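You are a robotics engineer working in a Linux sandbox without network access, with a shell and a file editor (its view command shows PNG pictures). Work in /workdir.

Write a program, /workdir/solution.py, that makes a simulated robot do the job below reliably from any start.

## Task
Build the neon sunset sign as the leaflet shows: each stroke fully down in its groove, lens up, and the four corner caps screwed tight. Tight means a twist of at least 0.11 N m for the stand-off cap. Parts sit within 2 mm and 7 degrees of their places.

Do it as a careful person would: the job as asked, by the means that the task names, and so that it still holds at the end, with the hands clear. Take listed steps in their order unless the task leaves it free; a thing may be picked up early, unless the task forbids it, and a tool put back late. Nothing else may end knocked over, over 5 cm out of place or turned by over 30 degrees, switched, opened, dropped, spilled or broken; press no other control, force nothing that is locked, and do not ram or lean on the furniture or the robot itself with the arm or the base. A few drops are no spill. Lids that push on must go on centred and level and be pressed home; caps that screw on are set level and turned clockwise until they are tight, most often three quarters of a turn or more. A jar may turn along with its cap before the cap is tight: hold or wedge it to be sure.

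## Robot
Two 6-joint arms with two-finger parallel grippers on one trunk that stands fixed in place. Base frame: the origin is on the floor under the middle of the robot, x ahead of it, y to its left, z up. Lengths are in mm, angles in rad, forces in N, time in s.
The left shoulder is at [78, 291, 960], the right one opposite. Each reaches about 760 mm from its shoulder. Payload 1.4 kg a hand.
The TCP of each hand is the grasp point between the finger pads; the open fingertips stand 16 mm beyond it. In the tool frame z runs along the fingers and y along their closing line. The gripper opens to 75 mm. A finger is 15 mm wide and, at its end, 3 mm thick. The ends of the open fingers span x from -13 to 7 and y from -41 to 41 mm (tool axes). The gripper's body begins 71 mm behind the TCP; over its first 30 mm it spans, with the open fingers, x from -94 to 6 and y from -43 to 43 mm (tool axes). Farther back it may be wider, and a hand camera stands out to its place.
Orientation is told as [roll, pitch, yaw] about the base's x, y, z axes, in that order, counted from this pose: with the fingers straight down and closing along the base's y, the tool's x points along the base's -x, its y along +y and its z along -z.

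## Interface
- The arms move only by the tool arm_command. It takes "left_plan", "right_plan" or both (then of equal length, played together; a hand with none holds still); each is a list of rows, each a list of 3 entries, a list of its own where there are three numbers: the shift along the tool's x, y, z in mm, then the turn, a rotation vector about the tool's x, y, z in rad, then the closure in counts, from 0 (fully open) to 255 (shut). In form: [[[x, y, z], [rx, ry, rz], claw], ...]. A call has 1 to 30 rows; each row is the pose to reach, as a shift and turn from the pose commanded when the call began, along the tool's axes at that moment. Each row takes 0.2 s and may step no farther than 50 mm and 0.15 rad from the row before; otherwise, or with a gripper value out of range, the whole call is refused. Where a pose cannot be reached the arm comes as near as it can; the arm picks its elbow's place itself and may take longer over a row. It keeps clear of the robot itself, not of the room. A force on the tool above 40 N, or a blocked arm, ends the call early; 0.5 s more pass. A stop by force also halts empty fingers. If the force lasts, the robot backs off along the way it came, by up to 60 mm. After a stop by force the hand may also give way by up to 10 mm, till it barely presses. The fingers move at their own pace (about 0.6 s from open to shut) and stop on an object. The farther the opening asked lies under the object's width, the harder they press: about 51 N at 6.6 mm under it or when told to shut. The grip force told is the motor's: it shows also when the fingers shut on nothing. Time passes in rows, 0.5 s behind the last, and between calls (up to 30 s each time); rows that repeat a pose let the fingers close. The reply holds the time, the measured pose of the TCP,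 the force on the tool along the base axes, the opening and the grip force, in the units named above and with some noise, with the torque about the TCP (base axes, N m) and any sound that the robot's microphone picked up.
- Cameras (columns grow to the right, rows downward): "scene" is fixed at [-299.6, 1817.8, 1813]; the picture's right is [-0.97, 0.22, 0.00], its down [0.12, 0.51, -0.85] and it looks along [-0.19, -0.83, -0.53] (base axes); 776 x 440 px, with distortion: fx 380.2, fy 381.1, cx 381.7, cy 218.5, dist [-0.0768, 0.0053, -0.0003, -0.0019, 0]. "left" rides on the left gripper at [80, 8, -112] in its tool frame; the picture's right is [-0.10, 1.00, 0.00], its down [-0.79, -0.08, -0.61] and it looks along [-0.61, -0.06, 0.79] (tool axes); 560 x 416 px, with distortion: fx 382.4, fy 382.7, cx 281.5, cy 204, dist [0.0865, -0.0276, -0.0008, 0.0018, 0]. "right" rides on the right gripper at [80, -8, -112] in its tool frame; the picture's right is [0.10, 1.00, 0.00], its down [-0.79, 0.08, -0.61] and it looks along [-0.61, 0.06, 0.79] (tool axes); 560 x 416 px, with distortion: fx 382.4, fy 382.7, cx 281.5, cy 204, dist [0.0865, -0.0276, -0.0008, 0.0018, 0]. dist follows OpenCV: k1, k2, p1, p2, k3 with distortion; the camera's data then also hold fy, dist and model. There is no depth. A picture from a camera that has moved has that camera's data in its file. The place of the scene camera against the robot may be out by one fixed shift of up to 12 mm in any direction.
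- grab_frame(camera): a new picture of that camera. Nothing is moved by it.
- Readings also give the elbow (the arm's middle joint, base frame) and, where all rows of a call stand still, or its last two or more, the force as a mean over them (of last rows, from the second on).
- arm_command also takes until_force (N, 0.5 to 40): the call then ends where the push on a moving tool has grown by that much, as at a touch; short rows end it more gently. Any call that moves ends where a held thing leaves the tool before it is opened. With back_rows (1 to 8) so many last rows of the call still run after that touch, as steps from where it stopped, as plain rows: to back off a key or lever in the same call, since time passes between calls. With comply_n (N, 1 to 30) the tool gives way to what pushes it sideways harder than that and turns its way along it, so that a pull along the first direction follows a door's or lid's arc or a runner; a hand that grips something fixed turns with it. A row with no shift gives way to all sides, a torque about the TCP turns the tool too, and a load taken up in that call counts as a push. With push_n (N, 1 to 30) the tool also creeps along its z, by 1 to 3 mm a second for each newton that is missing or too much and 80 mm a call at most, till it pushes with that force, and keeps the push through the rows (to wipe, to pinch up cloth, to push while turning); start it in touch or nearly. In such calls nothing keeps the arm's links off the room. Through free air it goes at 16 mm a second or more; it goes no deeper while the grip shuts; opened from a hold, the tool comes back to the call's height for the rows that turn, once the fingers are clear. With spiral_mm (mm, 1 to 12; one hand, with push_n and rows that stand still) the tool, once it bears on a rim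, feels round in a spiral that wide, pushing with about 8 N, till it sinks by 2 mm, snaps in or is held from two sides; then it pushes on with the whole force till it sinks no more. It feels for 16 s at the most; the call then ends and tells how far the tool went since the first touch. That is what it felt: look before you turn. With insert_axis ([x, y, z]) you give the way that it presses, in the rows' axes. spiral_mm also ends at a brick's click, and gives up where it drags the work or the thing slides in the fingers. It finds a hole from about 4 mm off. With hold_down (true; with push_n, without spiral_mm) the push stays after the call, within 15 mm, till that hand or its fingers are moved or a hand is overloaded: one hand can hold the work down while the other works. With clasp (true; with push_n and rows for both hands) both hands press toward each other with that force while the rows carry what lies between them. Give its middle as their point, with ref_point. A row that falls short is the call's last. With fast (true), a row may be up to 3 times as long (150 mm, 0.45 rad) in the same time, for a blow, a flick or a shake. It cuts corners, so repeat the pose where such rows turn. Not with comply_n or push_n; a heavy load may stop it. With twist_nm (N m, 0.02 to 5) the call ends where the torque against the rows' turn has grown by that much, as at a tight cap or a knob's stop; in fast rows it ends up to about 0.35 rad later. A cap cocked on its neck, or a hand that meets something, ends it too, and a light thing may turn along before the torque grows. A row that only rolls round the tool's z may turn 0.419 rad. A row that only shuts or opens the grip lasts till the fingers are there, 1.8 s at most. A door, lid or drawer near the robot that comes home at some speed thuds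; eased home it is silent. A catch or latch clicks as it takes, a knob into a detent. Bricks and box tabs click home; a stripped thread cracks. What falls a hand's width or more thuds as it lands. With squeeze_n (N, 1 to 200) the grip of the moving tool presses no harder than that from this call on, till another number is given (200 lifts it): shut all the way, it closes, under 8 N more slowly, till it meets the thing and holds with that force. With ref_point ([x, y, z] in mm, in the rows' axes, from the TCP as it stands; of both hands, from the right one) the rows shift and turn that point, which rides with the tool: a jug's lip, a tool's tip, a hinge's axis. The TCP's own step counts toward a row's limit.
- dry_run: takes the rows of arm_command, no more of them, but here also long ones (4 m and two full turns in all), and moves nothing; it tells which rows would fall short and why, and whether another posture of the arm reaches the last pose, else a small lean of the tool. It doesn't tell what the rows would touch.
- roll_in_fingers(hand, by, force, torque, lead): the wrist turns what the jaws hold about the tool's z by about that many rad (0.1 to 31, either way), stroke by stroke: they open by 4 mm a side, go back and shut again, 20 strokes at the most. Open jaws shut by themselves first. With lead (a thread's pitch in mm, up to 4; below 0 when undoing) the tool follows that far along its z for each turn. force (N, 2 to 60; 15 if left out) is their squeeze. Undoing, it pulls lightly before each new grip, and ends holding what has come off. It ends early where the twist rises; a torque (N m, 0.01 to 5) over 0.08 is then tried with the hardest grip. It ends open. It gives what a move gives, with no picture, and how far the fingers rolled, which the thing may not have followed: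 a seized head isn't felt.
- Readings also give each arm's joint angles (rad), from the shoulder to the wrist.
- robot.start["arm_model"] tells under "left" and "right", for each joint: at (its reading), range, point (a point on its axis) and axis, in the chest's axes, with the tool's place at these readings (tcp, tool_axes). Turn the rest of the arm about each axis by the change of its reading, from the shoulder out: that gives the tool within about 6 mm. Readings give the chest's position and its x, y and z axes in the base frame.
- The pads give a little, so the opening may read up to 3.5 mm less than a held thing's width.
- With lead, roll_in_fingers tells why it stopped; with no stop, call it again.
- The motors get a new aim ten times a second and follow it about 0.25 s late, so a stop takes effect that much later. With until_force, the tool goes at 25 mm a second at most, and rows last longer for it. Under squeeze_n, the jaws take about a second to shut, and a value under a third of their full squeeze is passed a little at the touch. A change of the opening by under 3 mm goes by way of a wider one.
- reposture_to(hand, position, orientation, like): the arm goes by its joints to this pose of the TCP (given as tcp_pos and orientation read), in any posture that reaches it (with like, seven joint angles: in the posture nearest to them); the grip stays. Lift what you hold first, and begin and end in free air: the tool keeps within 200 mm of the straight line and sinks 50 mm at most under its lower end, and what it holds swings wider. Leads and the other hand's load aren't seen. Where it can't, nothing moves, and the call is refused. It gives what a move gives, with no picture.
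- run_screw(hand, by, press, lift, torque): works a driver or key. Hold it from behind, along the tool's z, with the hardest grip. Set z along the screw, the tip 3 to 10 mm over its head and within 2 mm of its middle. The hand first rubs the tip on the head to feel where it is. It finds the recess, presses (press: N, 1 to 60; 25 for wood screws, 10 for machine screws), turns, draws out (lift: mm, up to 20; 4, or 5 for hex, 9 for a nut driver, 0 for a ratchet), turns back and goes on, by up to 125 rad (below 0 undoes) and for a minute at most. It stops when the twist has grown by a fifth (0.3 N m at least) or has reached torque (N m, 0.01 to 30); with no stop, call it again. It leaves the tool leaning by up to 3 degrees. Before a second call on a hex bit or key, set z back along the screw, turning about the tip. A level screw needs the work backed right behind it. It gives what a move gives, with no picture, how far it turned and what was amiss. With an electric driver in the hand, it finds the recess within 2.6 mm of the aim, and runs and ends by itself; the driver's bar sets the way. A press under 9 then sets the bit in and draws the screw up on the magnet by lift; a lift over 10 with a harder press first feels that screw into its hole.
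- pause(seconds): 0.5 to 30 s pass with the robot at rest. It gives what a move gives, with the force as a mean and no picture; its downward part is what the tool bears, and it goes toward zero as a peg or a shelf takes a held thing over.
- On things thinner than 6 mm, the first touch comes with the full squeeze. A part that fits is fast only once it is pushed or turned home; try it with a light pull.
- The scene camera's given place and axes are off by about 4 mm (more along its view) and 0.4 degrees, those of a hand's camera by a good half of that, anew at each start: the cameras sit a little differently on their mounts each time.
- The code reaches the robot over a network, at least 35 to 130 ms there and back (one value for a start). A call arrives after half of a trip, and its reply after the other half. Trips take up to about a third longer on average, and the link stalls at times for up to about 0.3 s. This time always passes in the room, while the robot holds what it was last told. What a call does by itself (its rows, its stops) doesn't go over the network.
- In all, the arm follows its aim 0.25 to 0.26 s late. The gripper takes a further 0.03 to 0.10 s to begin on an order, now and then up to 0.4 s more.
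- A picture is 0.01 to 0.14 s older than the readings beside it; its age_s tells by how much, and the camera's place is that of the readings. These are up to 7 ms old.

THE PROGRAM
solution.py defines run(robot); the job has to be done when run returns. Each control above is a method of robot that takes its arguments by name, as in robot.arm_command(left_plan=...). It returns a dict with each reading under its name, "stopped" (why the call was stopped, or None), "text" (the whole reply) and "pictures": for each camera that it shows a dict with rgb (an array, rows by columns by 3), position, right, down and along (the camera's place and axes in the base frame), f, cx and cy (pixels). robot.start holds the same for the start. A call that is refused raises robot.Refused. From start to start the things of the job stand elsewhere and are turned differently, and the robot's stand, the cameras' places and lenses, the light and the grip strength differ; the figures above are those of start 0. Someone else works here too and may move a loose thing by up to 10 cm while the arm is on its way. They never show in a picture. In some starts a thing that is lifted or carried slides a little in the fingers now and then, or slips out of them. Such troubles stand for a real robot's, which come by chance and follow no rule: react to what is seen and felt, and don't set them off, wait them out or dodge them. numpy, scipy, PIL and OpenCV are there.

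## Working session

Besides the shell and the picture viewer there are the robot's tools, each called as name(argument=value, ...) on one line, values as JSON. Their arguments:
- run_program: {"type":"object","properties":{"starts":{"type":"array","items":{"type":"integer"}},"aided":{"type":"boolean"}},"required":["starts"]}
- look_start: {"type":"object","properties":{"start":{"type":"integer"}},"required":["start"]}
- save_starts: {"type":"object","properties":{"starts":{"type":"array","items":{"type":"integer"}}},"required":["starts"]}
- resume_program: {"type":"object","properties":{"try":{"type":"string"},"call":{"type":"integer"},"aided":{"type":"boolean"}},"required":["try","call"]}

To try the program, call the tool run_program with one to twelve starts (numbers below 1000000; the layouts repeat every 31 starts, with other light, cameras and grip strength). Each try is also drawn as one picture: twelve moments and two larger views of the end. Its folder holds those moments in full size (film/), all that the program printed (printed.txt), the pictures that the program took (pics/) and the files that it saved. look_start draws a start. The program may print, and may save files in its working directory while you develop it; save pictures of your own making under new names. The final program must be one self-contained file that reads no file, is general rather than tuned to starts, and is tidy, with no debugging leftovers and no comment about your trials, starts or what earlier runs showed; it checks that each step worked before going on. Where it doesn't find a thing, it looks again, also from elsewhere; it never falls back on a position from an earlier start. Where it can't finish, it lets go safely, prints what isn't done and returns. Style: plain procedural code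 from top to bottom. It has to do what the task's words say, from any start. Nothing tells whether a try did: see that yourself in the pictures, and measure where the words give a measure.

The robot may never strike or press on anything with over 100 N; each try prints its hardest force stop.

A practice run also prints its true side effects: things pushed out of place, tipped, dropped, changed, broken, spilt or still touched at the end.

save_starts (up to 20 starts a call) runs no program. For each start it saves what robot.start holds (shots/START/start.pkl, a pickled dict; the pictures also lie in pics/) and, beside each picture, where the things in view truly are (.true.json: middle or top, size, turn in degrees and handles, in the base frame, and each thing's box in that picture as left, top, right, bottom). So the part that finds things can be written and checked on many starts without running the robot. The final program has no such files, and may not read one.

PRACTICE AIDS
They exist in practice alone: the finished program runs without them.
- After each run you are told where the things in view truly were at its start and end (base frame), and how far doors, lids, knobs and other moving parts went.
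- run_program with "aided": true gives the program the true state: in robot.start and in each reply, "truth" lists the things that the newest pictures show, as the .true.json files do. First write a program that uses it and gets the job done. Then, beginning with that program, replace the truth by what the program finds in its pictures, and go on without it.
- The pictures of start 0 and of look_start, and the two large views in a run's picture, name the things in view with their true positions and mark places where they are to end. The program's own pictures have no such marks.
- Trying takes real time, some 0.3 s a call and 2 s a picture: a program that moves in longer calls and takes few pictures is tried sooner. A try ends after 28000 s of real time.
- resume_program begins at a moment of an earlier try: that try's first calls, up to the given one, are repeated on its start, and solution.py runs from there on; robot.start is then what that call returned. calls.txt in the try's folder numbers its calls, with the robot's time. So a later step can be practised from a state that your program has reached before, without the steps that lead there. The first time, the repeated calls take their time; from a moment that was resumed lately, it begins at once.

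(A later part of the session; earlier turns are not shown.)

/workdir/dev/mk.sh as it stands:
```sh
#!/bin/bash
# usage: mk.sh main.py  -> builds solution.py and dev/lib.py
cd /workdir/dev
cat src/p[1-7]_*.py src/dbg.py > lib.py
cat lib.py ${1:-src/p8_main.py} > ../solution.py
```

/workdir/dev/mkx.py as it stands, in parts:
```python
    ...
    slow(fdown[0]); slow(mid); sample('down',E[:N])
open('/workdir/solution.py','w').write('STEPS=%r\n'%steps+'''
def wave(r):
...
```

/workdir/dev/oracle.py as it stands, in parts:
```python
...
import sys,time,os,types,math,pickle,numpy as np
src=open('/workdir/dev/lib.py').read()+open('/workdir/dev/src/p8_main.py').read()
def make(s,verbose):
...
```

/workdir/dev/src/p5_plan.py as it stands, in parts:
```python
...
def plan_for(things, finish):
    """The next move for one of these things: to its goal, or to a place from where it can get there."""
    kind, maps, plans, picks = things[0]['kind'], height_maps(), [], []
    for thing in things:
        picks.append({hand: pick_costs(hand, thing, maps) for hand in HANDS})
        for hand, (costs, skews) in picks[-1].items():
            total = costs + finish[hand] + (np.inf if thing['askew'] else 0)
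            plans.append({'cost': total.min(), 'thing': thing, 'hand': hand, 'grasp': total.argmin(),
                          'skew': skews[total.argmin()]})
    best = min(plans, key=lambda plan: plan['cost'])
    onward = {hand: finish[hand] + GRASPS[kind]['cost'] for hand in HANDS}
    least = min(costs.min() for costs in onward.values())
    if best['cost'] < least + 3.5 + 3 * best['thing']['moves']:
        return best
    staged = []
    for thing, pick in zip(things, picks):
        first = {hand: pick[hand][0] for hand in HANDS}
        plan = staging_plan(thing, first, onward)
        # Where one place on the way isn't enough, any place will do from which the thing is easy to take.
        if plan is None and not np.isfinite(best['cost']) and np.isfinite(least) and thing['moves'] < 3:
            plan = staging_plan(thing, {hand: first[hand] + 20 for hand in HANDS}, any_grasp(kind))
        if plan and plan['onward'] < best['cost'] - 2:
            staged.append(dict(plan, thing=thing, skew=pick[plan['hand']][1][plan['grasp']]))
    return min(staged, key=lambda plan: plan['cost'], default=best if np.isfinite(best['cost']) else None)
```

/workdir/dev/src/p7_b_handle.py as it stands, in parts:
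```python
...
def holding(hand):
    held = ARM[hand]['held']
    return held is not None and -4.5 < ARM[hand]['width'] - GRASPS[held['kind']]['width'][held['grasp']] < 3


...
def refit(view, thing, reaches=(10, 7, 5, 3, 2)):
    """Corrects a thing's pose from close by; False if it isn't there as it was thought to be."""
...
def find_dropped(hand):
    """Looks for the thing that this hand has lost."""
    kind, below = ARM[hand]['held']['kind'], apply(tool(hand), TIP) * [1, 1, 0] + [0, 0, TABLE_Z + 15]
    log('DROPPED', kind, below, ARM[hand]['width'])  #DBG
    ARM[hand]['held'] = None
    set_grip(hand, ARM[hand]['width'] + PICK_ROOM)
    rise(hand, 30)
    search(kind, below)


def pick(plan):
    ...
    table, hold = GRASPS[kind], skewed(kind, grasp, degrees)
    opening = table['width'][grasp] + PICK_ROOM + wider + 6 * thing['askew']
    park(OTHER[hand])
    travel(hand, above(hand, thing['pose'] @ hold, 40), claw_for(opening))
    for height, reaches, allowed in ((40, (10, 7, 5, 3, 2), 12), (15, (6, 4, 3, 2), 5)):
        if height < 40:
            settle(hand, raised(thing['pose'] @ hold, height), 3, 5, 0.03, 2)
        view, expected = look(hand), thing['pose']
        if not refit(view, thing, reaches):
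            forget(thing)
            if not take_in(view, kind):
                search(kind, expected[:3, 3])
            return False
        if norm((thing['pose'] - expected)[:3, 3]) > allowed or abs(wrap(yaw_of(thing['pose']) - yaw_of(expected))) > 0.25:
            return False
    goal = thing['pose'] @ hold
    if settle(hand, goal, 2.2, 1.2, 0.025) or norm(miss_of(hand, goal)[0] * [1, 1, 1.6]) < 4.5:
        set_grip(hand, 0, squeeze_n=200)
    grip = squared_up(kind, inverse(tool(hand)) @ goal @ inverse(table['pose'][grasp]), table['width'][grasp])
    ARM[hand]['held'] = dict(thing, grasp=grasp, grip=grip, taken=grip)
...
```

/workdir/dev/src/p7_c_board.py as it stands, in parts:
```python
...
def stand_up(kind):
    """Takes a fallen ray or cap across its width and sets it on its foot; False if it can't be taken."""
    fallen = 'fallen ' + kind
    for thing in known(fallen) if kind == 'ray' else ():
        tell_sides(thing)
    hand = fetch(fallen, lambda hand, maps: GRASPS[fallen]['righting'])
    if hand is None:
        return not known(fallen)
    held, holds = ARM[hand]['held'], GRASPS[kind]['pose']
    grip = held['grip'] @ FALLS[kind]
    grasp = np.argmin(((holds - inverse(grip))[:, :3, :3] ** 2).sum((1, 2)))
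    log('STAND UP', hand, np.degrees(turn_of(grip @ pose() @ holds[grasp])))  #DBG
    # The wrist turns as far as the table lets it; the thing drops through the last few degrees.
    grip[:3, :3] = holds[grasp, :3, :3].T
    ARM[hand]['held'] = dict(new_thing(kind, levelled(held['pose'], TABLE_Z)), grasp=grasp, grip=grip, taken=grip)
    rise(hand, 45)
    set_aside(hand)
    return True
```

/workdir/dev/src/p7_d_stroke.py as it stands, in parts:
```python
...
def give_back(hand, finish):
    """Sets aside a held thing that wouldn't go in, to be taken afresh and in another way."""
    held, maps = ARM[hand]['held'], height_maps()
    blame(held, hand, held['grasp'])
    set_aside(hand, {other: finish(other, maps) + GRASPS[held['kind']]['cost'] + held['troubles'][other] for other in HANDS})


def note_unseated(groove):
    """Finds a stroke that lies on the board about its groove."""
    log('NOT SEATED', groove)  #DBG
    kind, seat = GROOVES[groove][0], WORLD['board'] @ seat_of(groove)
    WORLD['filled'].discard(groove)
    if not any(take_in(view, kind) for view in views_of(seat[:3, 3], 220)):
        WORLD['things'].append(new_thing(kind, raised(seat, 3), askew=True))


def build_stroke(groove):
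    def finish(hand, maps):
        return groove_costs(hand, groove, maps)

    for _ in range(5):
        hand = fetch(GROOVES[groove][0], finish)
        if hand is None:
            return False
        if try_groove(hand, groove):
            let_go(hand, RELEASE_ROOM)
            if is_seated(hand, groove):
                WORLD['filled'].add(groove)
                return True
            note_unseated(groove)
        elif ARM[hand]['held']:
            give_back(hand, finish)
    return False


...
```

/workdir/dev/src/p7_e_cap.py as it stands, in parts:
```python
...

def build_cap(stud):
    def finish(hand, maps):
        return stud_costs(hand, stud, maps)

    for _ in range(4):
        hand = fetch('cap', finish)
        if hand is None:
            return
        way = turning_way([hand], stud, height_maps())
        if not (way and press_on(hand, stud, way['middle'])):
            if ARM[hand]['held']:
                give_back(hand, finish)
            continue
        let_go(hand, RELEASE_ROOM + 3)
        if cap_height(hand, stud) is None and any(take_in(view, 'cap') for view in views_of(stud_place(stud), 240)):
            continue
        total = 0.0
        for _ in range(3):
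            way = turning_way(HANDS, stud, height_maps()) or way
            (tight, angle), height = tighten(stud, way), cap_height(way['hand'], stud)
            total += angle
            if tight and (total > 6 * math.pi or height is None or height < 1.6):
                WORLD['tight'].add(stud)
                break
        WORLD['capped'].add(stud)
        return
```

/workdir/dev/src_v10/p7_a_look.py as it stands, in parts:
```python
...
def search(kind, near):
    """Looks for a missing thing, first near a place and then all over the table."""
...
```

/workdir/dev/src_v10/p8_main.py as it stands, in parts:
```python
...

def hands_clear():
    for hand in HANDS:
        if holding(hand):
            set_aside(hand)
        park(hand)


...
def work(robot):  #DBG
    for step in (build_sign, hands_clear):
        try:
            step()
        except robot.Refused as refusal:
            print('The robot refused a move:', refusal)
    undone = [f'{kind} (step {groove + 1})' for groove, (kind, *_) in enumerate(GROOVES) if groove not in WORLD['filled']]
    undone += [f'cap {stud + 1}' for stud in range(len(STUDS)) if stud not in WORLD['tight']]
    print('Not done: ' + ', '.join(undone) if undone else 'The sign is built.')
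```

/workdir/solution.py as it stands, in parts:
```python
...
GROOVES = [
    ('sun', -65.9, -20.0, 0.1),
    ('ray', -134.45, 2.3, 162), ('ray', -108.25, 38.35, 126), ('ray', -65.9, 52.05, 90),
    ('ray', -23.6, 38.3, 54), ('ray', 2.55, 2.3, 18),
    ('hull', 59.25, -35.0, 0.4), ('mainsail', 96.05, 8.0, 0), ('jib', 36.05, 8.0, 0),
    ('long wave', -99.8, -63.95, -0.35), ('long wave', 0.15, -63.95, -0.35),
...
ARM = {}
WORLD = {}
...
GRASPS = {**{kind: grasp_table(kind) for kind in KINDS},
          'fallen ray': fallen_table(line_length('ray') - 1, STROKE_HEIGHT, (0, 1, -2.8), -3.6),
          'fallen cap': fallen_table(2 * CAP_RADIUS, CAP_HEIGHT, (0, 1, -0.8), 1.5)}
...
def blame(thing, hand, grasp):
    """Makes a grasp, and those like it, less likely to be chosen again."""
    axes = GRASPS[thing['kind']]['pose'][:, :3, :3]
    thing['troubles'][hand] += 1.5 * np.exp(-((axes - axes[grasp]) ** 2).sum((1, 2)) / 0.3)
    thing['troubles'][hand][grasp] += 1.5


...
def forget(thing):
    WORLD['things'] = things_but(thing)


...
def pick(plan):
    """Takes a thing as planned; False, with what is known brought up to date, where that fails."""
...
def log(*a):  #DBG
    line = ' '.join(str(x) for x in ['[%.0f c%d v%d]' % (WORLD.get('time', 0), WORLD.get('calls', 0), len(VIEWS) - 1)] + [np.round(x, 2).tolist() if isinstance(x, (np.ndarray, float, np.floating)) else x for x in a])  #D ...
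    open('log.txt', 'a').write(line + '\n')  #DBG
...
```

```bash
cd /workdir/dev; python - <<'E'
def sub(f,a,b,n=1):
    s=open('src/'+f).read(); assert s.count(a)==n,(f,a,s.count(a)); open('src/'+f,'w').write(s.replace(a,b))
sub('p7_b_handle.py',"""    log('DROPPED', kind, below, ARM[hand]['width'])  #DBG
""","""    print(f'The {kind} has slipped out of the {hand} hand.')
    log('DROPPED', kind, below, ARM[hand]['width'])  #DBG
""")
sub('p7_b_handle.py',"""        if not refit(view, thing, reaches):
            forget(thing)
""","""        if not refit(view, thing, reaches):
            print(f'The {kind} is not seen where it was.')
            forget(thing)
""")
sub('p7_b_handle.py',"""    held = ARM[hand]['held']
    cost, pull = (values""","""    print(f'The {thing["kind"]} is out of reach; raking it in.')
    held = ARM[hand]['held']
    cost, pull = (values""")
sub('p7_c_board.py',"""    held, holds = ARM[hand]['held'], GRASPS[kind]['pose']
""","""    print(f'Setting a {fallen} upright.')
    held, holds = ARM[hand]['held'], GRASPS[kind]['pose']
""")
sub('p7_d_stroke.py',"""    blame(held, hand, held['grasp'])
""","""    print(f'The {held["kind"]} would not go in; taking it afresh.')
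    blame(held, hand, held['grasp'])
""")
sub('p7_d_stroke.py',"""    WORLD['filled'].discard(groove)
""","""    print(f'The {kind} is not down in its groove.')
    WORLD['filled'].discard(groove)
""")
sub('p7_d_stroke.py',"""                WORLD['filled'].add(groove)
""","""                print(f'Stroke {groove + 1}, the {GROOVES[groove][0]}, is in.')
                WORLD['filled'].add(groove)
""")
sub('p7_d_stroke.py',"""def build_stroke(groove):
""","""def build_stroke(groove):
    \"\"\"Fetches a groove's stroke, sets it in and checks it; False if it won't stay down.\"\"\"
""")
sub('p7_e_cap.py',"""def build_cap(stud):
""","""def build_cap(stud):
    \"\"\"Fetches a cap, sets it on a stud and screws it down till it is tight.\"\"\"
""")
sub('p7_e_cap.py',"""                WORLD['tight'].add(stud)
""","""                print(f'Cap {stud + 1} is tight after {total / (2 * math.pi):.1f} turns.')
                WORLD['tight'].add(stud)
""")
sub('p8_main.py',"""        except robot.Refused as refusal:
            print('The robot refused a move:', refusal)
""","""        except Exception as trouble:
            print(f'Had to stop: {trouble!r}')
            import traceback; traceback.print_exc()  #DBG
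""")
sub('p8_main.py',"""    undone = [f'{kind} (step {groove + 1})'""","""    undone = [f'stroke {groove + 1} ({kind})'""")
sub('p8_main.py',"""def hands_clear():
""","""def hands_clear():
    \"\"\"Sets down whatever is still held, and draws both arms back.\"\"\"
""")
E
cat > final.py <<'E'
import glob,re
s=''.join(open(f).read() for f in sorted(glob.glob('/workdir/dev/src/p[1-8]_*.py')))
s=''.join(l for l in s.splitlines(True) if not l.rstrip().endswith('#DBG'))
s=re.sub(r'\n{4,}','\n\n\n',s)
s=re.sub(r'\n\n\n(    )',r'\n\n\1',s)
# two blank lines before section rules and top-level functions
s=re.sub(r'([^\n])\n\n(# -{20})',lambda m:m.group(1)+'\n\n\n'+m.group(2),s)
open('/workdir/solution.py','w').write(s.rstrip()+'\n')
E
python final.py; python undef.py ../solution.py; wc ../solution.py; grep -n "DBG\|log(\|truth\|open(\|pickle" ../solution.py; awk 'length>132{print NR": "length}' ../solution.py; tail -52 ../solution.py; python -m pyflakes ../solution.py 2>&1 | head; head -5 ../runs/030_start43/calls.txt | cut -c1-300
```

```text
unused local radius in round_mesh
unused local angles in round_mesh
unused local inward in in_reach
unused local width in finger_points
unused local side in finger_points
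unused local z in finger_points
unused local thick in finger_points
unused local normals in edge_jacobian
unused local base in edge_jacobian
unused local k in genexpr
unused local a in hue_table
unused local b in hue_table
unused local outward in stroke_creases
unused local corner in stroke_creases
unused local face in stroke_creases
unused local information in fit_thing
unused local view in ray_fit
unused local kind in ray_fit
unused local T in ray_fit
unused local stiffness in ray_fit
unused local yaws in ray_fit
unused local height in shine_near
unused local labels in shine_near
unused local line in flat_guesses
unused local count in patches
unused local place in lambda
unused local start in unload
unused local end in unload
unused local height in rise
unused local start in settle
unused local left_out in things_but
unused local spacing in box_points
unused local thick in sections
unused local height in way_up
unused local back in way_over
unused local lift in way_over
unused local past in grasp_table
unused local length in fallen_table
unused local place in fallen_table
unused local height in fallen_table
unused local turning in fallen_table
unused local rest in leads_of
unused local kind in any_grasp
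unused local maps in plan_for
unused local kind in known
unused local aside in search
unused local goal in put_down
unused local lag in put_down
unused local grasps in set_aside
unused local maps in move_away
unused local heading in hooking_poses
unused local hooks in hooking_poses
unused local lag in rake
unused local maps in lambda
unused local near in clear_round
unused local lag in pull_board
unused local finish in fetch
unused local view in tell_sides
unused local hand in lambda
unused local maps in lambda
unused local step in press_in
unused local x in press_in
unused local wider in press_in
unused local finish in give_back
unused local maps in give_back
unused local x in press_on
unused local y in press_on
unused local force in sinks_at
unused globals ['SUNK_PROFILE', '_', 'camera_mount', 'grasp_table', 'leads_of', 'run', 'stroke_creases', 'stroke_mesh', 'way']
  2748  16864 133464 ../solution.py
676:    logs = np.log(image + 2)
# ---------------------------------------------------------------- the job

def rake_in_far_things():
    """While the jib is still loose, draws in what is out of the hands' reach."""
    for _ in range(10):
        far = [thing for thing in WORLD['things'] if not can_pick(thing, height_maps([thing]))]
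        if not far or not (any(clear_round(thing) or rake(thing) for thing in far) or arrange_board()):
            return


def mend_strokes():
    """Checks all strokes that are in, and sets those in again that have come up."""
    for groove in unseated_grooves():
        note_unseated(groove)
        build_stroke(groove)


def build_sign():
    """Does the leaflet's steps in their order, and ends at the first one that can't be done."""
    if not survey():
        return
    arrange_board()
    for groove, (kind, *_) in enumerate(GROOVES):
        if kind == 'jib':
            rake_in_far_things()
        if not build_stroke(groove):
            return
    mend_strokes()
    arrange_board()
    for stud in sorted(range(len(STUDS)), key=lambda stud: -stud_place(stud)[0]):
        build_cap(stud)
    mend_strokes()


def hands_clear():
    """Sets down whatever is still held, and draws both arms back."""
    for hand in HANDS:
        if holding(hand):
            set_aside(hand)
        park(hand)


def run(robot):
    begin(robot)
    for step in (build_sign, hands_clear):
        try:
            step()
        except Exception as trouble:
            print(f'Had to stop: {trouble!r}')
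    undone = [f'stroke {groove + 1} ({kind})' for groove, (kind, *_) in enumerate(GROOVES) if groove not in WORLD['filled']]
    undone += [f'cap {stud + 1}' for stud in range(len(STUDS)) if stud not in WORLD['tight']]
    print('Not done: ' + ', '.join(undone) if undone else 'The sign is built.')
python3.13: No module named pyflakes
1 2.2 s arm_command
2 4.4 s arm_command
3 7.2 s arm_command
4 7.2 s grab_frame
5 9.4 s arm_command
```

```bash
cd /workdir/dev; cat > undef.py <<'E'
import ast,sys,builtins
t=ast.parse(open(sys.argv[1]).read())
loads={n.id for n in ast.walk(t) if isinstance(n,ast.Name) and isinstance(n.ctx,ast.Load)}
top=set()
for n in t.body:
    if isinstance(n,ast.FunctionDef): top.add(n.name)
    elif isinstance(n,(ast.Import,ast.ImportFrom)): top|={(a.asname or a.name) for a in n.names}
    else: top|={x.id for x in ast.walk(n) if isinstance(x,ast.Name) and isinstance(x.ctx,ast.Store)}
print('unused globals',sorted(top-loads))
for f in t.body:
    if isinstance(f,ast.FunctionDef):
        st={x.id for x in ast.walk(f) if isinstance(x,ast.Name) and isinstance(x.ctx,ast.Store)}|{a.arg for a in ast.walk(f) if isinstance(a,ast.arg)}|{x.name for x in ast.walk(f) if isinstance(x,(ast.FunctionDef,ast.ExceptHandler)) and x is not f and x.name}
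        ld={x.id for x in ast.walk(f) if isinstance(x,ast.Name) and isinstance(x.ctx,ast.Load)}
        if st-ld-{'_'}: print('unused in',f.name,st-ld-{'_'})
        if ld-st-top-set(dir(builtins)): print('UNDEFINED in',f.name,ld-st-top-set(dir(builtins)))
        fn={n.name for n in t.body if isinstance(n,ast.FunctionDef)}
        if st&fn: print('shadows in',f.name,st&fn)
E
python undef.py ../solution.py; ./mk.sh; python final.py; sed "s#^src=.*#src=open('/workdir/solution.py').read()#" oracle.py | sed "s#print(s,out\[0\].*#print(s,[l for l in out if l.startswith('END')][-7:],flush=True)#" > oracle2.py; (python oracle2.py 26 &  python oracle2.py 3; wait) | cut -c1-600
```

```text
unused globals ['_']
shadows in wave {'swing'}
shadows in along_line {'run'}
shadows in board_edges {'run'}
shadows in search_board {'run'}
shadows in record_board {'carry'}
shadows in stiffness_about {'carry'}
unused in fit_thing {'information'}
shadows in flat_guesses {'run'}
unused in patches {'count'}
unused in find_things {'place'}
shadows in turning_way {'arc'}
shadows in plan_for {'pick'}
shadows in see_stud {'run'}
unused in rake {'maps'}
unused in stand_up {'maps'}
3 ["END ('Stroke 15, the gull, is in.',)", "END ('Stroke 16, the gull, is in.',)", "END ('Cap 3 is tight after 4.0 turns.',)", "END ('Cap 4 is tight after 4.0 turns.',)", "END ('Cap 1 is tight after 4.0 turns.',)", "END ('Cap 2 is tight after 4.0 turns.',)", "END ('The sign is built.',)"]
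26 ["END ('Stroke 15, the gull, is in.',)", "END ('Stroke 16, the gull, is in.',)", "END ('Cap 3 is tight after 4.0 turns.',)", "END ('Cap 4 is tight after 4.0 turns.',)", "END ('Cap 1 is tight after 4.0 turns.',)", "END ('Cap 2 is tight after 4.0 turns.',)", "END ('The sign is built.',)"]
```

```bash
cd /workdir/dev; python - <<'E'
import re
def fn_sub(f,name,a,b):
    s=open('src/'+f).read()
    m=re.search(r'^def '+name+r'\(.*?(?=^\S)',s+'\nX',re.S|re.M)
    body=m.group(0); new=re.sub(r'(?<![\w\'"])'+a+r'(?![\w\'"])',b,body)
    assert new!=body,(f,name)
    import difflib
    for l in difflib.unified_diff(body.splitlines(),new.splitlines(),n=0,lineterm=''):
        if l.startswith('+') and not l.startswith('+++'): print(name,l[:140])
    open('src/'+f,'w').write((s+'\nX').replace(body,new)[:-2])
fn_sub('p1_geom.py','wave','swing','height')
fn_sub('p1_geom.py','along_line','run','marks')
fn_sub('p2_board.py','board_edges','run','marks')
fn_sub('p2_board.py','search_board','run','marks')
fn_sub('p2_board.py','record_board','carry','transfer')
fn_sub('p3_parts.py','stiffness_about','carry','transfer')
fn_sub('p3_parts.py','fit_thing','information','_')
fn_sub('p3_parts.py','flat_guesses','run','marks')
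fn_sub('p3_parts.py','patches','count','_')
fn_sub('p5_plan.py','turning_way','arc','span')
fn_sub('p7_a_look.py','see_stud','run','marks')
s=open('src/p5_plan.py').read()
s=s.replace("for thing, pick in zip(things, picks):","for thing, choices in zip(things, picks):").replace("first = {hand: pick[hand][0]","first = {hand: choices[hand][0]").replace("skew=pick[plan['hand']]","skew=choices[plan['hand']]")
open('src/p5_plan.py','w').write(s)
E
./mk.sh; python final.py; python undef.py ../solution.py; sed -n 60,376p src/p1_geom.py
```

```text
wave +def wave(half_length, height):
wave +    return np.c_[half_length * x, height * np.sin(math.pi * x)]
along_line +    marks = np.r_[0, np.cumsum(norm(np.diff(line, axis=0)))]
along_line +        return np.c_[np.interp(d, marks, line[:, 0]), np.interp(d, marks, line[:, 1])]
unused globals ['_']
shadows in board_edges {'run'}
shadows in search_board {'run'}
shadows in record_board {'carry'}
shadows in stiffness_about {'carry'}
unused in fit_thing {'information'}
shadows in flat_guesses {'run'}
unused in patches {'count'}
unused in find_things {'place'}
shadows in turning_way {'arc'}
shadows in plan_for {'pick'}
shadows in see_stud {'run'}
unused in rake {'maps'}
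unused in stand_up {'maps'}
def norm(vectors):
    return np.linalg.norm(vectors, axis=-1)


def unit(vectors):
    return vectors / (norm(vectors)[..., None] + 1e-9)


def shifted(T, shift):
    return pose(shift) @ T


def raised(T, height):
    return shifted(T, (0, 0, height))


def turned(T, turn, about):
    """The pose T turned by a rotation vector (base axes) about a point."""
    return pose(about, turn) @ pose(-np.asarray(about, float)) @ T


def blend(A, B, share):
    step = inverse(A) @ B
    return A @ pose(step[:3, 3] * share, turn_of(step) * share)


def tool_pose(tip, yaw, tilt, side=0.0):
    """The TCP's pose with the fingertips at tip, leaning by tilt toward the heading yaw."""
    T = pose(tip, (0, 0, yaw)) @ pose(turn=(0, -tilt, 0)) @ pose(turn=(side, 0, 0))
    T[:3, :3] = T[:3, :3] @ FINGERS_DOWN
    return T @ pose(-TIP)


# ---------------------------------------------------------------- the kit

TABLE_Z = 740.0
BOARD_Z = 770.0
BOARD_HALF = np.array([170.0, 120.0])
GROOVE_DEPTH = 4.4
GROOVE_HALF_WIDTH = 4.5
STUDS = np.array([[-153.0, -103.0], [153.0, -103.0], [-153.0, 103.0], [153.0, 103.0]])
STUD_RADIUS, STUD_HEIGHT = 3.0, 9.7
CAP_RADIUS, CAP_TOP_RADIUS, CAP_HEIGHT = 11.4, 9.5, 14.0
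STROKE_HEIGHT = 15.0
PROFILE = np.array([[3.2, 0], [4, 1.3], [4, 11], [3.46, 13], [2, 14.46], [0, 15],
                    [-2, 14.46], [-3.46, 13], [-4, 11], [-4, 1.3], [-3.2, 0]])
SUNK_PROFILE = np.vstack([[[3.9, 3.7], [4, 3.9]], PROFILE[2:-2], [[-4, 3.9], [-3.9, 3.7]]])


def rounded(corners, radius):
    """A polyline with its corners rounded."""
    corners = np.array(corners, float)
    line = [corners[0]]
    for a, b, c in zip(corners, corners[1:], corners[2:]):
        u, v = unit(a - b), unit(c - b)
        half = math.acos(u @ v) / 2
        middle = b + unit(u + v) * radius / math.sin(half)
        first = b + u * radius / math.tan(half) - middle
        sweep = (2 * half - math.pi) * np.sign(u[0] * v[1] - u[1] * v[0])
        angles = math.atan2(first[1], first[0]) + np.linspace(0, sweep, 9)
        line += list(middle + radius * np.c_[np.cos(angles), np.sin(angles)])
    return np.array(line + [corners[-1]])


def wave(half_length, height):
    x = np.linspace(-1, 1, 41)
    return np.c_[half_length * x, height * np.sin(math.pi * x)]


def arc(radius):
    angles = np.linspace(math.pi + 0.012, -0.012, 41)
    return radius * np.c_[np.cos(angles), np.sin(angles)]


# Each groove's middle line; its stroke is half a millimetre shorter at either end.
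LINES = {
    'sun': arc(35.9),
    'ray': np.array([[-17.5, 0], [17.5, 0]]),
    'hull': rounded([[-13.3, 22.5], [0, 0], [64.05, 0], [81.2, 21.85]], 9.9),
    'mainsail': rounded([[0, 74.45], [0, 0], [53.95, 0], [21.75, 58.35]], 7.3),
    'jib': rounded([[40.25, 60.4], [0, 0], [38.45, 0]], 7.1),
    'long wave': wave(40.35, 4.85),
    'short wave': wave(28.35, 3.4),
    'gull': rounded([[-21.45, 16.2], [0, 0], [21.45, 16.2]], 9.3),
}
LINE_MIDDLES = {kind: (line.min(0) + line.max(0)) / 2 for kind, line in LINES.items()}
REVERSIBLE = ('ray', 'long wave', 'short wave')

# The grooves in the leaflet's order: kind, x, y and degrees in the board's frame.
GROOVES = [
    ('sun', -65.9, -20.0, 0.1),
    ('ray', -134.45, 2.3, 162), ('ray', -108.25, 38.35, 126), ('ray', -65.9, 52.05, 90),
    ('ray', -23.6, 38.3, 54), ('ray', 2.55, 2.3, 18),
    ('hull', 59.25, -35.0, 0.4), ('mainsail', 96.05, 8.0, 0), ('jib', 36.05, 8.0, 0),
    ('long wave', -99.8, -63.95, -0.35), ('long wave', 0.15, -63.95, -0.35),
    ('long wave', 100.1, -63.95, -0.35),
    ('short wave', -49.95, -97.95, -0.45), ('short wave', 49.95, -97.95, -0.45),
    ('gull', -110.65, 79.2, 8.1), ('gull', 6.5, 77.2, -10.0),
]


def line_length(kind):
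    return norm(np.diff(LINES[kind], axis=0)).sum()


def along_line(kind, distances):
    """Points and tangents at these distances along a stroke, about the stroke's middle."""
    line = LINES[kind] - LINE_MIDDLES[kind]
    marks = np.r_[0, np.cumsum(norm(np.diff(line, axis=0)))]

    def at(d):
        return np.c_[np.interp(d, marks, line[:, 0]), np.interp(d, marks, line[:, 1])]

    return at(distances), unit(at(distances + 1.0) - at(distances - 1.0))


def seat_of(groove):
    """The pose, in the board's frame, of a stroke that is fully down in this groove."""
    kind, x, y, degrees = GROOVES[groove]
    return flat_pose(x, y, -GROOVE_DEPTH, math.radians(degrees)) @ pose((*LINE_MIDDLES[kind], 0))


def stroke_mesh(kind, profile=PROFILE, spacing=2.5):
    """Rings of surface points along a stroke; the stroke's foot is at z = 0."""
    length = line_length(kind)
    points, tangents = along_line(kind, np.linspace(0.5, length - 0.5, int(length / spacing)))
    across = tangents[:, ::-1] * [-1, 1]
    flat = points[:, None] + across[:, None] * profile[None, :, :1]
    return np.dstack([flat, np.broadcast_to(profile[:, 1], flat.shape[:2])])


def board_edges():
    """Points, outward normals and groove numbers (-1: the rim) of the board's edges."""
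    points, normals, owners = [], [], []
    for groove, (kind, *_) in enumerate(GROOVES):
        length, seat = line_length(kind), seat_of(groove)
        middle, tangents = along_line(kind, np.linspace(2, length - 2, int(length / 3)))
        across = tangents[:, ::-1] * [-1, 1]
        ends, outward = along_line(kind, np.array([0, length]))
        outward = outward * [[-1], [1]]
        beside = 1.3 * outward[:, ::-1] * [-1, 1]
        local = np.vstack([middle + GROOVE_HALF_WIDTH * across, middle - GROOVE_HALF_WIDTH * across,
                           ends + beside, ends - beside])
        points.append(local @ seat[:2, :2].T + seat[:2, 3])
        normals.append(np.vstack([across, -across, outward, outward]) @ seat[:2, :2].T)
        owners += [groove] * len(local)
    run = np.linspace(-0.97, 0.97, 40)[:, None]
    for normal in np.array([[1.0, 0], [-1, 0], [0, 1], [0, -1]]):
        points.append((normal + run * normal[::-1]) * BOARD_HALF)
        normals.append(np.tile(normal, (len(run), 1)))
        owners += [-1] * len(run)
    return np.vstack(points), np.vstack(normals), np.array(owners)


def round_mesh(radius, height, count=16):
    angles = np.linspace(0, 2 * math.pi, count, endpoint=False)
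    return np.array([np.c_[radius * np.cos(angles), radius * np.sin(angles), np.full(count, z)] for z in (0, height)])


KINDS = [*LINES, 'cap']
MESHES = {**{kind: stroke_mesh(kind) for kind in LINES}, 'cap': round_mesh(CAP_RADIUS, CAP_HEIGHT - 1)}
# A ray or a cap that has toppled lies with its top toward y.
FALLS = {'ray': pose((0, -STROKE_HEIGHT / 2, 4), (-math.pi / 2, 0, 0)),
         'cap': pose((0, -CAP_HEIGHT / 2, CAP_RADIUS), (-math.pi / 2, 0, 0))}
MESHES.update({'fallen ' + kind: apply(fall, MESHES[kind]) for kind, fall in FALLS.items()})
MESHES['stud'] = round_mesh(STUD_RADIUS, STUD_HEIGHT - 0.5)
EDGE_POINTS, EDGE_NORMALS, EDGE_OWNERS = board_edges()

# ---------------------------------------------------------------- the arms

HANDS = ('left', 'right')
SIDE = {'left': 1, 'right': -1}
OTHER = {'left': 'right', 'right': 'left'}
SHOULDER = {hand: np.array([60.0, 300.0 * SIDE[hand], 960.0]) for hand in HANDS}
UPPER_ARM, FOREARM, FOREARM_BEND = 264.0, math.hypot(245, 60), math.atan2(60, 245)
SHOULDER_REACH, WRIST_DROP = 20.0, 74.0
WRIST_IN_TOOL = np.array([-44.0, 0.0, -166.3])
JOINT_LOW = np.array([-2.58, -1.535, 0.035, -1.535, 0.035, -2.059])
JOINT_HIGH = np.array([3.01, 2.059, 3.054, 1.535, 3.106, 2.059])
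STRAIGHTEST_ELBOW = 0.42
JOINT_STIFFNESS = np.array([80.0, 80.0, 80.0, 10.0, 10.0, 10.0])
TIP = np.array([0.0, 0.0, 16.0])
FULL_OPENING = 75.0
# The plate that carries the arms, and the corners of the hand by which the robot keeps clear of it.
PLATE_FRONT, PLATE_HALF_WIDTH, PLATE_TOP = 173.0, 450.0, 842.0
HAND_CORNERS = np.array([(x, y, z, 1.0) for x in (-92, 2) for y in (-34, 34) for z in (-71, -86, -101)]
                        + [(x, y, z, 1.0) for x in (75, 100) for y in (-24, 24) for z in (-100, -134)])


def camera_mount(hand):
    T = pose((79.6, 7.8 * SIDE[hand], -112.2))
    ahead = unit(np.array([-0.6092, -0.0597 * SIDE[hand], 0.7907]))
    right = np.array([-0.0975 * SIDE[hand], 0.9952, 0.0])
    right = unit(right - ahead * (ahead @ right))
    T[:3, :3] = np.c_[right, np.cross(ahead, right), ahead]
    return T


MOUNT = {hand: camera_mount(hand) for hand in HANDS}


def forward(hand, joints):
    """The TCP's pose(s) at these joint angles."""
    q, s = np.asarray(joints, float), SIDE[hand]
    heading, elbow = -s * q[..., 0], q[..., 1] + q[..., 2] - FOREARM_BEND
    pitch = q[..., 1] + q[..., 2] + q[..., 3] - math.pi
    out = (SHOULDER_REACH + UPPER_ARM * np.sin(q[..., 1]) + FOREARM * np.sin(elbow)
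           - WRIST_DROP * np.sin(pitch))
    up = UPPER_ARM * np.cos(q[..., 1]) + FOREARM * np.cos(elbow) - WRIST_DROP * np.cos(pitch)
    wrist = np.stack([pitch, s * (q[..., 4] - math.pi / 2), s * q[..., 5]], -1)
    axes = (Rotation.from_rotvec(heading[..., None] * [0, 0, 1])
            * Rotation.from_euler('YXZ', wrist)).as_matrix() @ FINGERS_DOWN
    T = np.zeros(q.shape[:-1] + (4, 4))
    T[..., :3, :3], T[..., 3, 3] = axes, 1
    T[..., :3, 3] = (SHOULDER[hand] + np.stack([out * np.cos(heading), out * np.sin(heading), up], -1)
                     - axes @ WRIST_IN_TOOL)
    return T


def backward(hand, T):
    """The joint angles for the TCP's pose(s); out of reach, the elbow comes out straight."""
    s, axes = SIDE[hand], T[..., :3, :3] @ FINGERS_DOWN
    wrist = T[..., :3, 3] + T[..., :3, :3] @ WRIST_IN_TOOL - SHOULDER[hand]
    heading = np.arctan2(wrist[..., 1], wrist[..., 0])
    cos, sin = np.cos(heading)[..., None], np.sin(heading)[..., None]
    ahead = cos * axes[..., 0, :] + sin * axes[..., 1, :]
    beside = cos * axes[..., 1, :] - sin * axes[..., 0, :]
    pitch = np.arctan2(ahead[..., 2], axes[..., 2, 2])
    out = np.hypot(wrist[..., 0], wrist[..., 1]) - SHOULDER_REACH + WRIST_DROP * np.sin(pitch)
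    up = wrist[..., 2] + WRIST_DROP * np.cos(pitch)
    span = np.hypot(out, up)
    at_shoulder = (UPPER_ARM ** 2 + span ** 2 - FOREARM ** 2) / (2 * UPPER_ARM * span)
    at_elbow = (UPPER_ARM ** 2 + FOREARM ** 2 - span ** 2) / (2 * UPPER_ARM * FOREARM)
    shoulder = math.pi / 2 - np.arctan2(up, out) - np.arccos(np.clip(at_shoulder, -1, 1))
    elbow = math.pi + FOREARM_BEND - np.arccos(np.clip(at_elbow, -1, 1))
    return np.stack([-s * heading, shoulder, elbow, pitch - shoulder - elbow + math.pi,
                     math.pi / 2 - s * np.arcsin(np.clip(beside[..., 2], -1, 1)),
                     s * np.arctan2(beside[..., 0], beside[..., 1])], -1)


# ---------------------------------------------------------------- what is known

# An arm's errors: six joint offsets, its base's shift, its camera's shift and turn, the sag of
# three joints and its base's lean.
ERROR_SPREAD = np.r_[np.radians([2, 2, 2, 4, 4, 6]), [2, 2, 2], [2.5, 2.5, 2.5],
                     np.radians([0.3, 0.3, 0.3]), np.radians([0.15, 0.3, 0.2, 0.4])]
USUAL_SAG = np.radians([0.22, 0.35, 0.25])
USUAL_LEAN = math.radians(-0.75)
WRIST_PLAY = math.radians(0.1)

ARM = {}
WORLD = {}


def joint_errors(errors, joints):
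    """How far the joints truly stand from their readings."""
    q = np.asarray(joints, float)
    upper, fore = np.sin(q[..., 1]), np.sin(q[..., 1] + q[..., 2] - FOREARM_BEND)
    wrist = np.sin(q[..., 1] + q[..., 2] + q[..., 3]) + 0.12 * np.cos(q[..., 5])
    sideways = np.cos(q[..., 4]) - 0.25 * np.sin(q[..., 5])
    off = np.zeros(q.shape) + errors[:6]
    off[..., 1:4] += (errors[15:18] + USUAL_SAG) * np.stack(
        [1.3 * upper + fore + 0.3 * wrist - 1.7, 1.7 * fore + 0.6 * wrist - 1.6, 1.6 * wrist], -1)
    off[..., 3] += WRIST_PLAY * np.tanh(wrist / 0.07)
    off[..., 4] += WRIST_PLAY * np.tanh(sideways / 0.08)
    return off


def base_error(hand, errors):
    return turned(pose(errors[6:9]), (0, errors[18] + USUAL_LEAN, 0), SHOULDER[hand])


def true_pose(hand, joints, errors=None):
    """Where the TCP truly is at these joint readings."""
    errors = ARM[hand]['errors'] if errors is None else errors
    return base_error(hand, errors) @ forward(hand, joints + joint_errors(errors, joints))


def readings_for(hand, T):
    """The joint readings at which the TCP truly has the pose(s) T."""
    errors = ARM[hand]['errors']
    joints = backward(hand, inverse(base_error(hand, errors)) @ T)
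    return joints - joint_errors(errors, joints - joint_errors(errors, joints - errors[:6]))


def true_mount(hand, errors=None):
    errors = ARM[hand]['errors'] if errors is None else errors
    return shifted(MOUNT[hand], errors[9:12]) @ pose(turn=errors[12:15])


def frame_shift(hand):
    """The readings are about right with the hand at home, so all that the errors add there is a shift of the frame."""
    home = tool_pose((290, 300 * SIDE[hand], 970), 0, 0)
    return (true_pose(hand, backward(hand, home)) - home)[:3, 3]


def elbow_at(hand, T):
    """The elbow's bend at the pose(s) T, as it is read or as it is in the room, whichever is less."""
    return np.minimum(readings_for(hand, T)[..., 2], backward(hand, shifted(T, -frame_shift(hand)))[..., 2])


def in_reach(hand, T, elbow):
    """The pose T, drawn toward the shoulder until the elbow has this bend."""
    inward = unit((SHOULDER[hand] - T[:3, 3]) * [1, 1, 0])
    if elbow_at(hand, T) >= elbow:
        return T
    poses = np.array([shifted(T, distance * inward) for distance in range(1, 150, 2)])
    return poses[np.argmax(elbow_at(hand, poses) >= elbow)]


def ease(hand, T):
    """The room, in rad, that the joints have at the pose(s) T; below 0 it is out of reach."""
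    read, elbow = readings_for(hand, T), elbow_at(hand, T)
    room = np.minimum(read - JOINT_LOW, JOINT_HIGH - read).min(-1)
    x, y, z, _ = np.moveaxis(forward(hand, read) @ HAND_CORNERS.T, -2, 0)
    gap = np.max([x - PLATE_FRONT, np.abs(y) - PLATE_HALF_WIDTH, z - PLATE_TOP - 12], 0).min(-1)
    return np.min([room - 0.05, (elbow - STRAIGHTEST_ELBOW) / 2, (2.75 - elbow) / 2, (gap - 2) / 120], 0)Traceback (most recent call last):
  File "<stdin>", line 13, in <module>
  File "<stdin>", line 5, in fn_sub
AttributeError: 'NoneType' object has no attribute 'group'
```

```bash
cd /workdir/dev; python - <<'E'
import re,difflib
def fn_sub(f,name,a,b):
    s=open('src/'+f).read()
    m=re.search(r'^def '+name+r'\(.*?(?=^\S)',s+'\nX',re.S|re.M)
    body=m.group(0); new=re.sub(r'(?<![\w\'"])'+a+r'(?![\w\'"])',b,body)
    assert new!=body,(f,name)
    for l in difflib.unified_diff(body.splitlines(),new.splitlines(),n=0,lineterm=''):
        if l.startswith('+') and not l.startswith('+++'): print(name,l[:140])
    open('src/'+f,'w').write((s+'\nX').replace(body,new)[:-2])
fn_sub('p1_geom.py','board_edges','run','marks')
fn_sub('p2_board.py','search_board','run','marks')
fn_sub('p2_board.py','record_board','carry','transfer')
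fn_sub('p3_parts.py','stiffness_about','carry','transfer')
fn_sub('p3_parts.py','fit_thing','information','_')
fn_sub('p3_parts.py','flat_guesses','run','marks')
fn_sub('p3_parts.py','patches','count','_')
fn_sub('p5_plan.py','turning_way','arc','span')
fn_sub('p7_a_look.py','see_stud','run','marks')
s=open('src/p5_plan.py').read()
s=s.replace("for thing, pick in zip(things, picks):","for thing, choices in zip(things, picks):").replace("first = {hand: pick[hand][0]","first = {hand: choices[hand][0]").replace("skew=pick[plan['hand']]","skew=choices[plan['hand']]")
open('src/p5_plan.py','w').write(s)
E
./mk.sh; python final.py; python undef.py ../solution.py; (python oracle2.py 19 &  python oracle2.py 5; wait) | cut -c1-400; cp -r src src_v11; cp ../solution.py final_v11.py
```

```text
board_edges +    marks = np.linspace(-0.97, 0.97, 40)[:, None]
board_edges +        points.append((normal + marks * normal[::-1]) * BOARD_HALF)
board_edges +        normals.append(np.tile(normal, (len(marks), 1)))
board_edges +        owners += [-1] * len(marks)
search_board +    marks = np.arange(-span - 210, span + 210, 3.0)
search_board +    x, y = np.meshgrid(middle[0] + marks, middle[1] + marks)
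record_board +    transfer = np.eye(6)
record_board +    transfer[:3, 3:] = -np.cross(np.eye(3), middle)
record_board +    spread = (transfer @ np.linalg.inv(fit['information'] / 0.5 ** 2 + 1e-6 * np.eye(6)) @ transfer.T
stiffness_about +    transfer = np.zeros((6, 6))
stiffness_about +    transfer[:3, :3] = transfer[3:, 3:] = relative[:3, :3]
stiffness_about +    transfer[:3, 3:] = np.cross(np.eye(3), relative[:3, 3]) @ relative[:3, :3]
stiffness_about +    return transfer.T @ np.diag(1 / np.square(spread)) @ transfer
fit_thing +        step, _ = robust_step(jacobian, -off, reach / 3, stiffness, stiffness @ moved)
flat_guesses +    marks = np.arange(-66, 67) * CELL
flat_guesses +    x, y = np.meshgrid(middle[0] + marks, middle[1] + marks)
patches +    _, labels, stats, _ = cv2.connectedComponentsWithStats(mask)
turning_way +                span = slice(first + spare, end - spare)
turning_way +                sweep, stir = np.ptp(yaws[span]), np.abs(np.diff(joints[span, :3], axis=0)).sum()
turning_way +                    ways.append({'hand': hand, 'tilt': tilt, 'middle': yaws[span].mean(), 'sweep': sweep,
see_stud +    T, marks = WORLD['board'] @ pose((*STUDS[stud], 0)), np.arange(-24, 25) / 4
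see_stud +    shifts = np.dstack([*np.meshgrid(marks, marks), np.zeros((len(marks),) * 2)]).reshape(-1, 3)
unused globals ['_', 'run']
unused in find_things {'place'}
unused in rake {'maps'}
unused in stand_up {'maps'}
5 ["END ('Stroke 15, the gull, is in.',)", "END ('Stroke 16, the gull, is in.',)", "END ('Cap 3 is tight after 4.0 turns.',)", "END ('Cap 4 is tight after 4.0 turns.',)", "END ('Cap 1 is tight after 4.0 turns.',)", "END ('Cap 2 is tight after 4.0 turns.',)", "END ('The sign is built.',)"]
19 ["END ('Stroke 15, the gull, is in.',)", "END ('Stroke 16, the gull, is in.',)", "END ('Cap 1 is tight after 4.0 turns.',)", "END ('Cap 2 is tight after 4.0 turns.',)", "END ('Cap 3 is tight after 4.0 turns.',)", "END ('Cap 4 is tight after 4.0 turns.',)", "END ('The sign is built.',)"]
```

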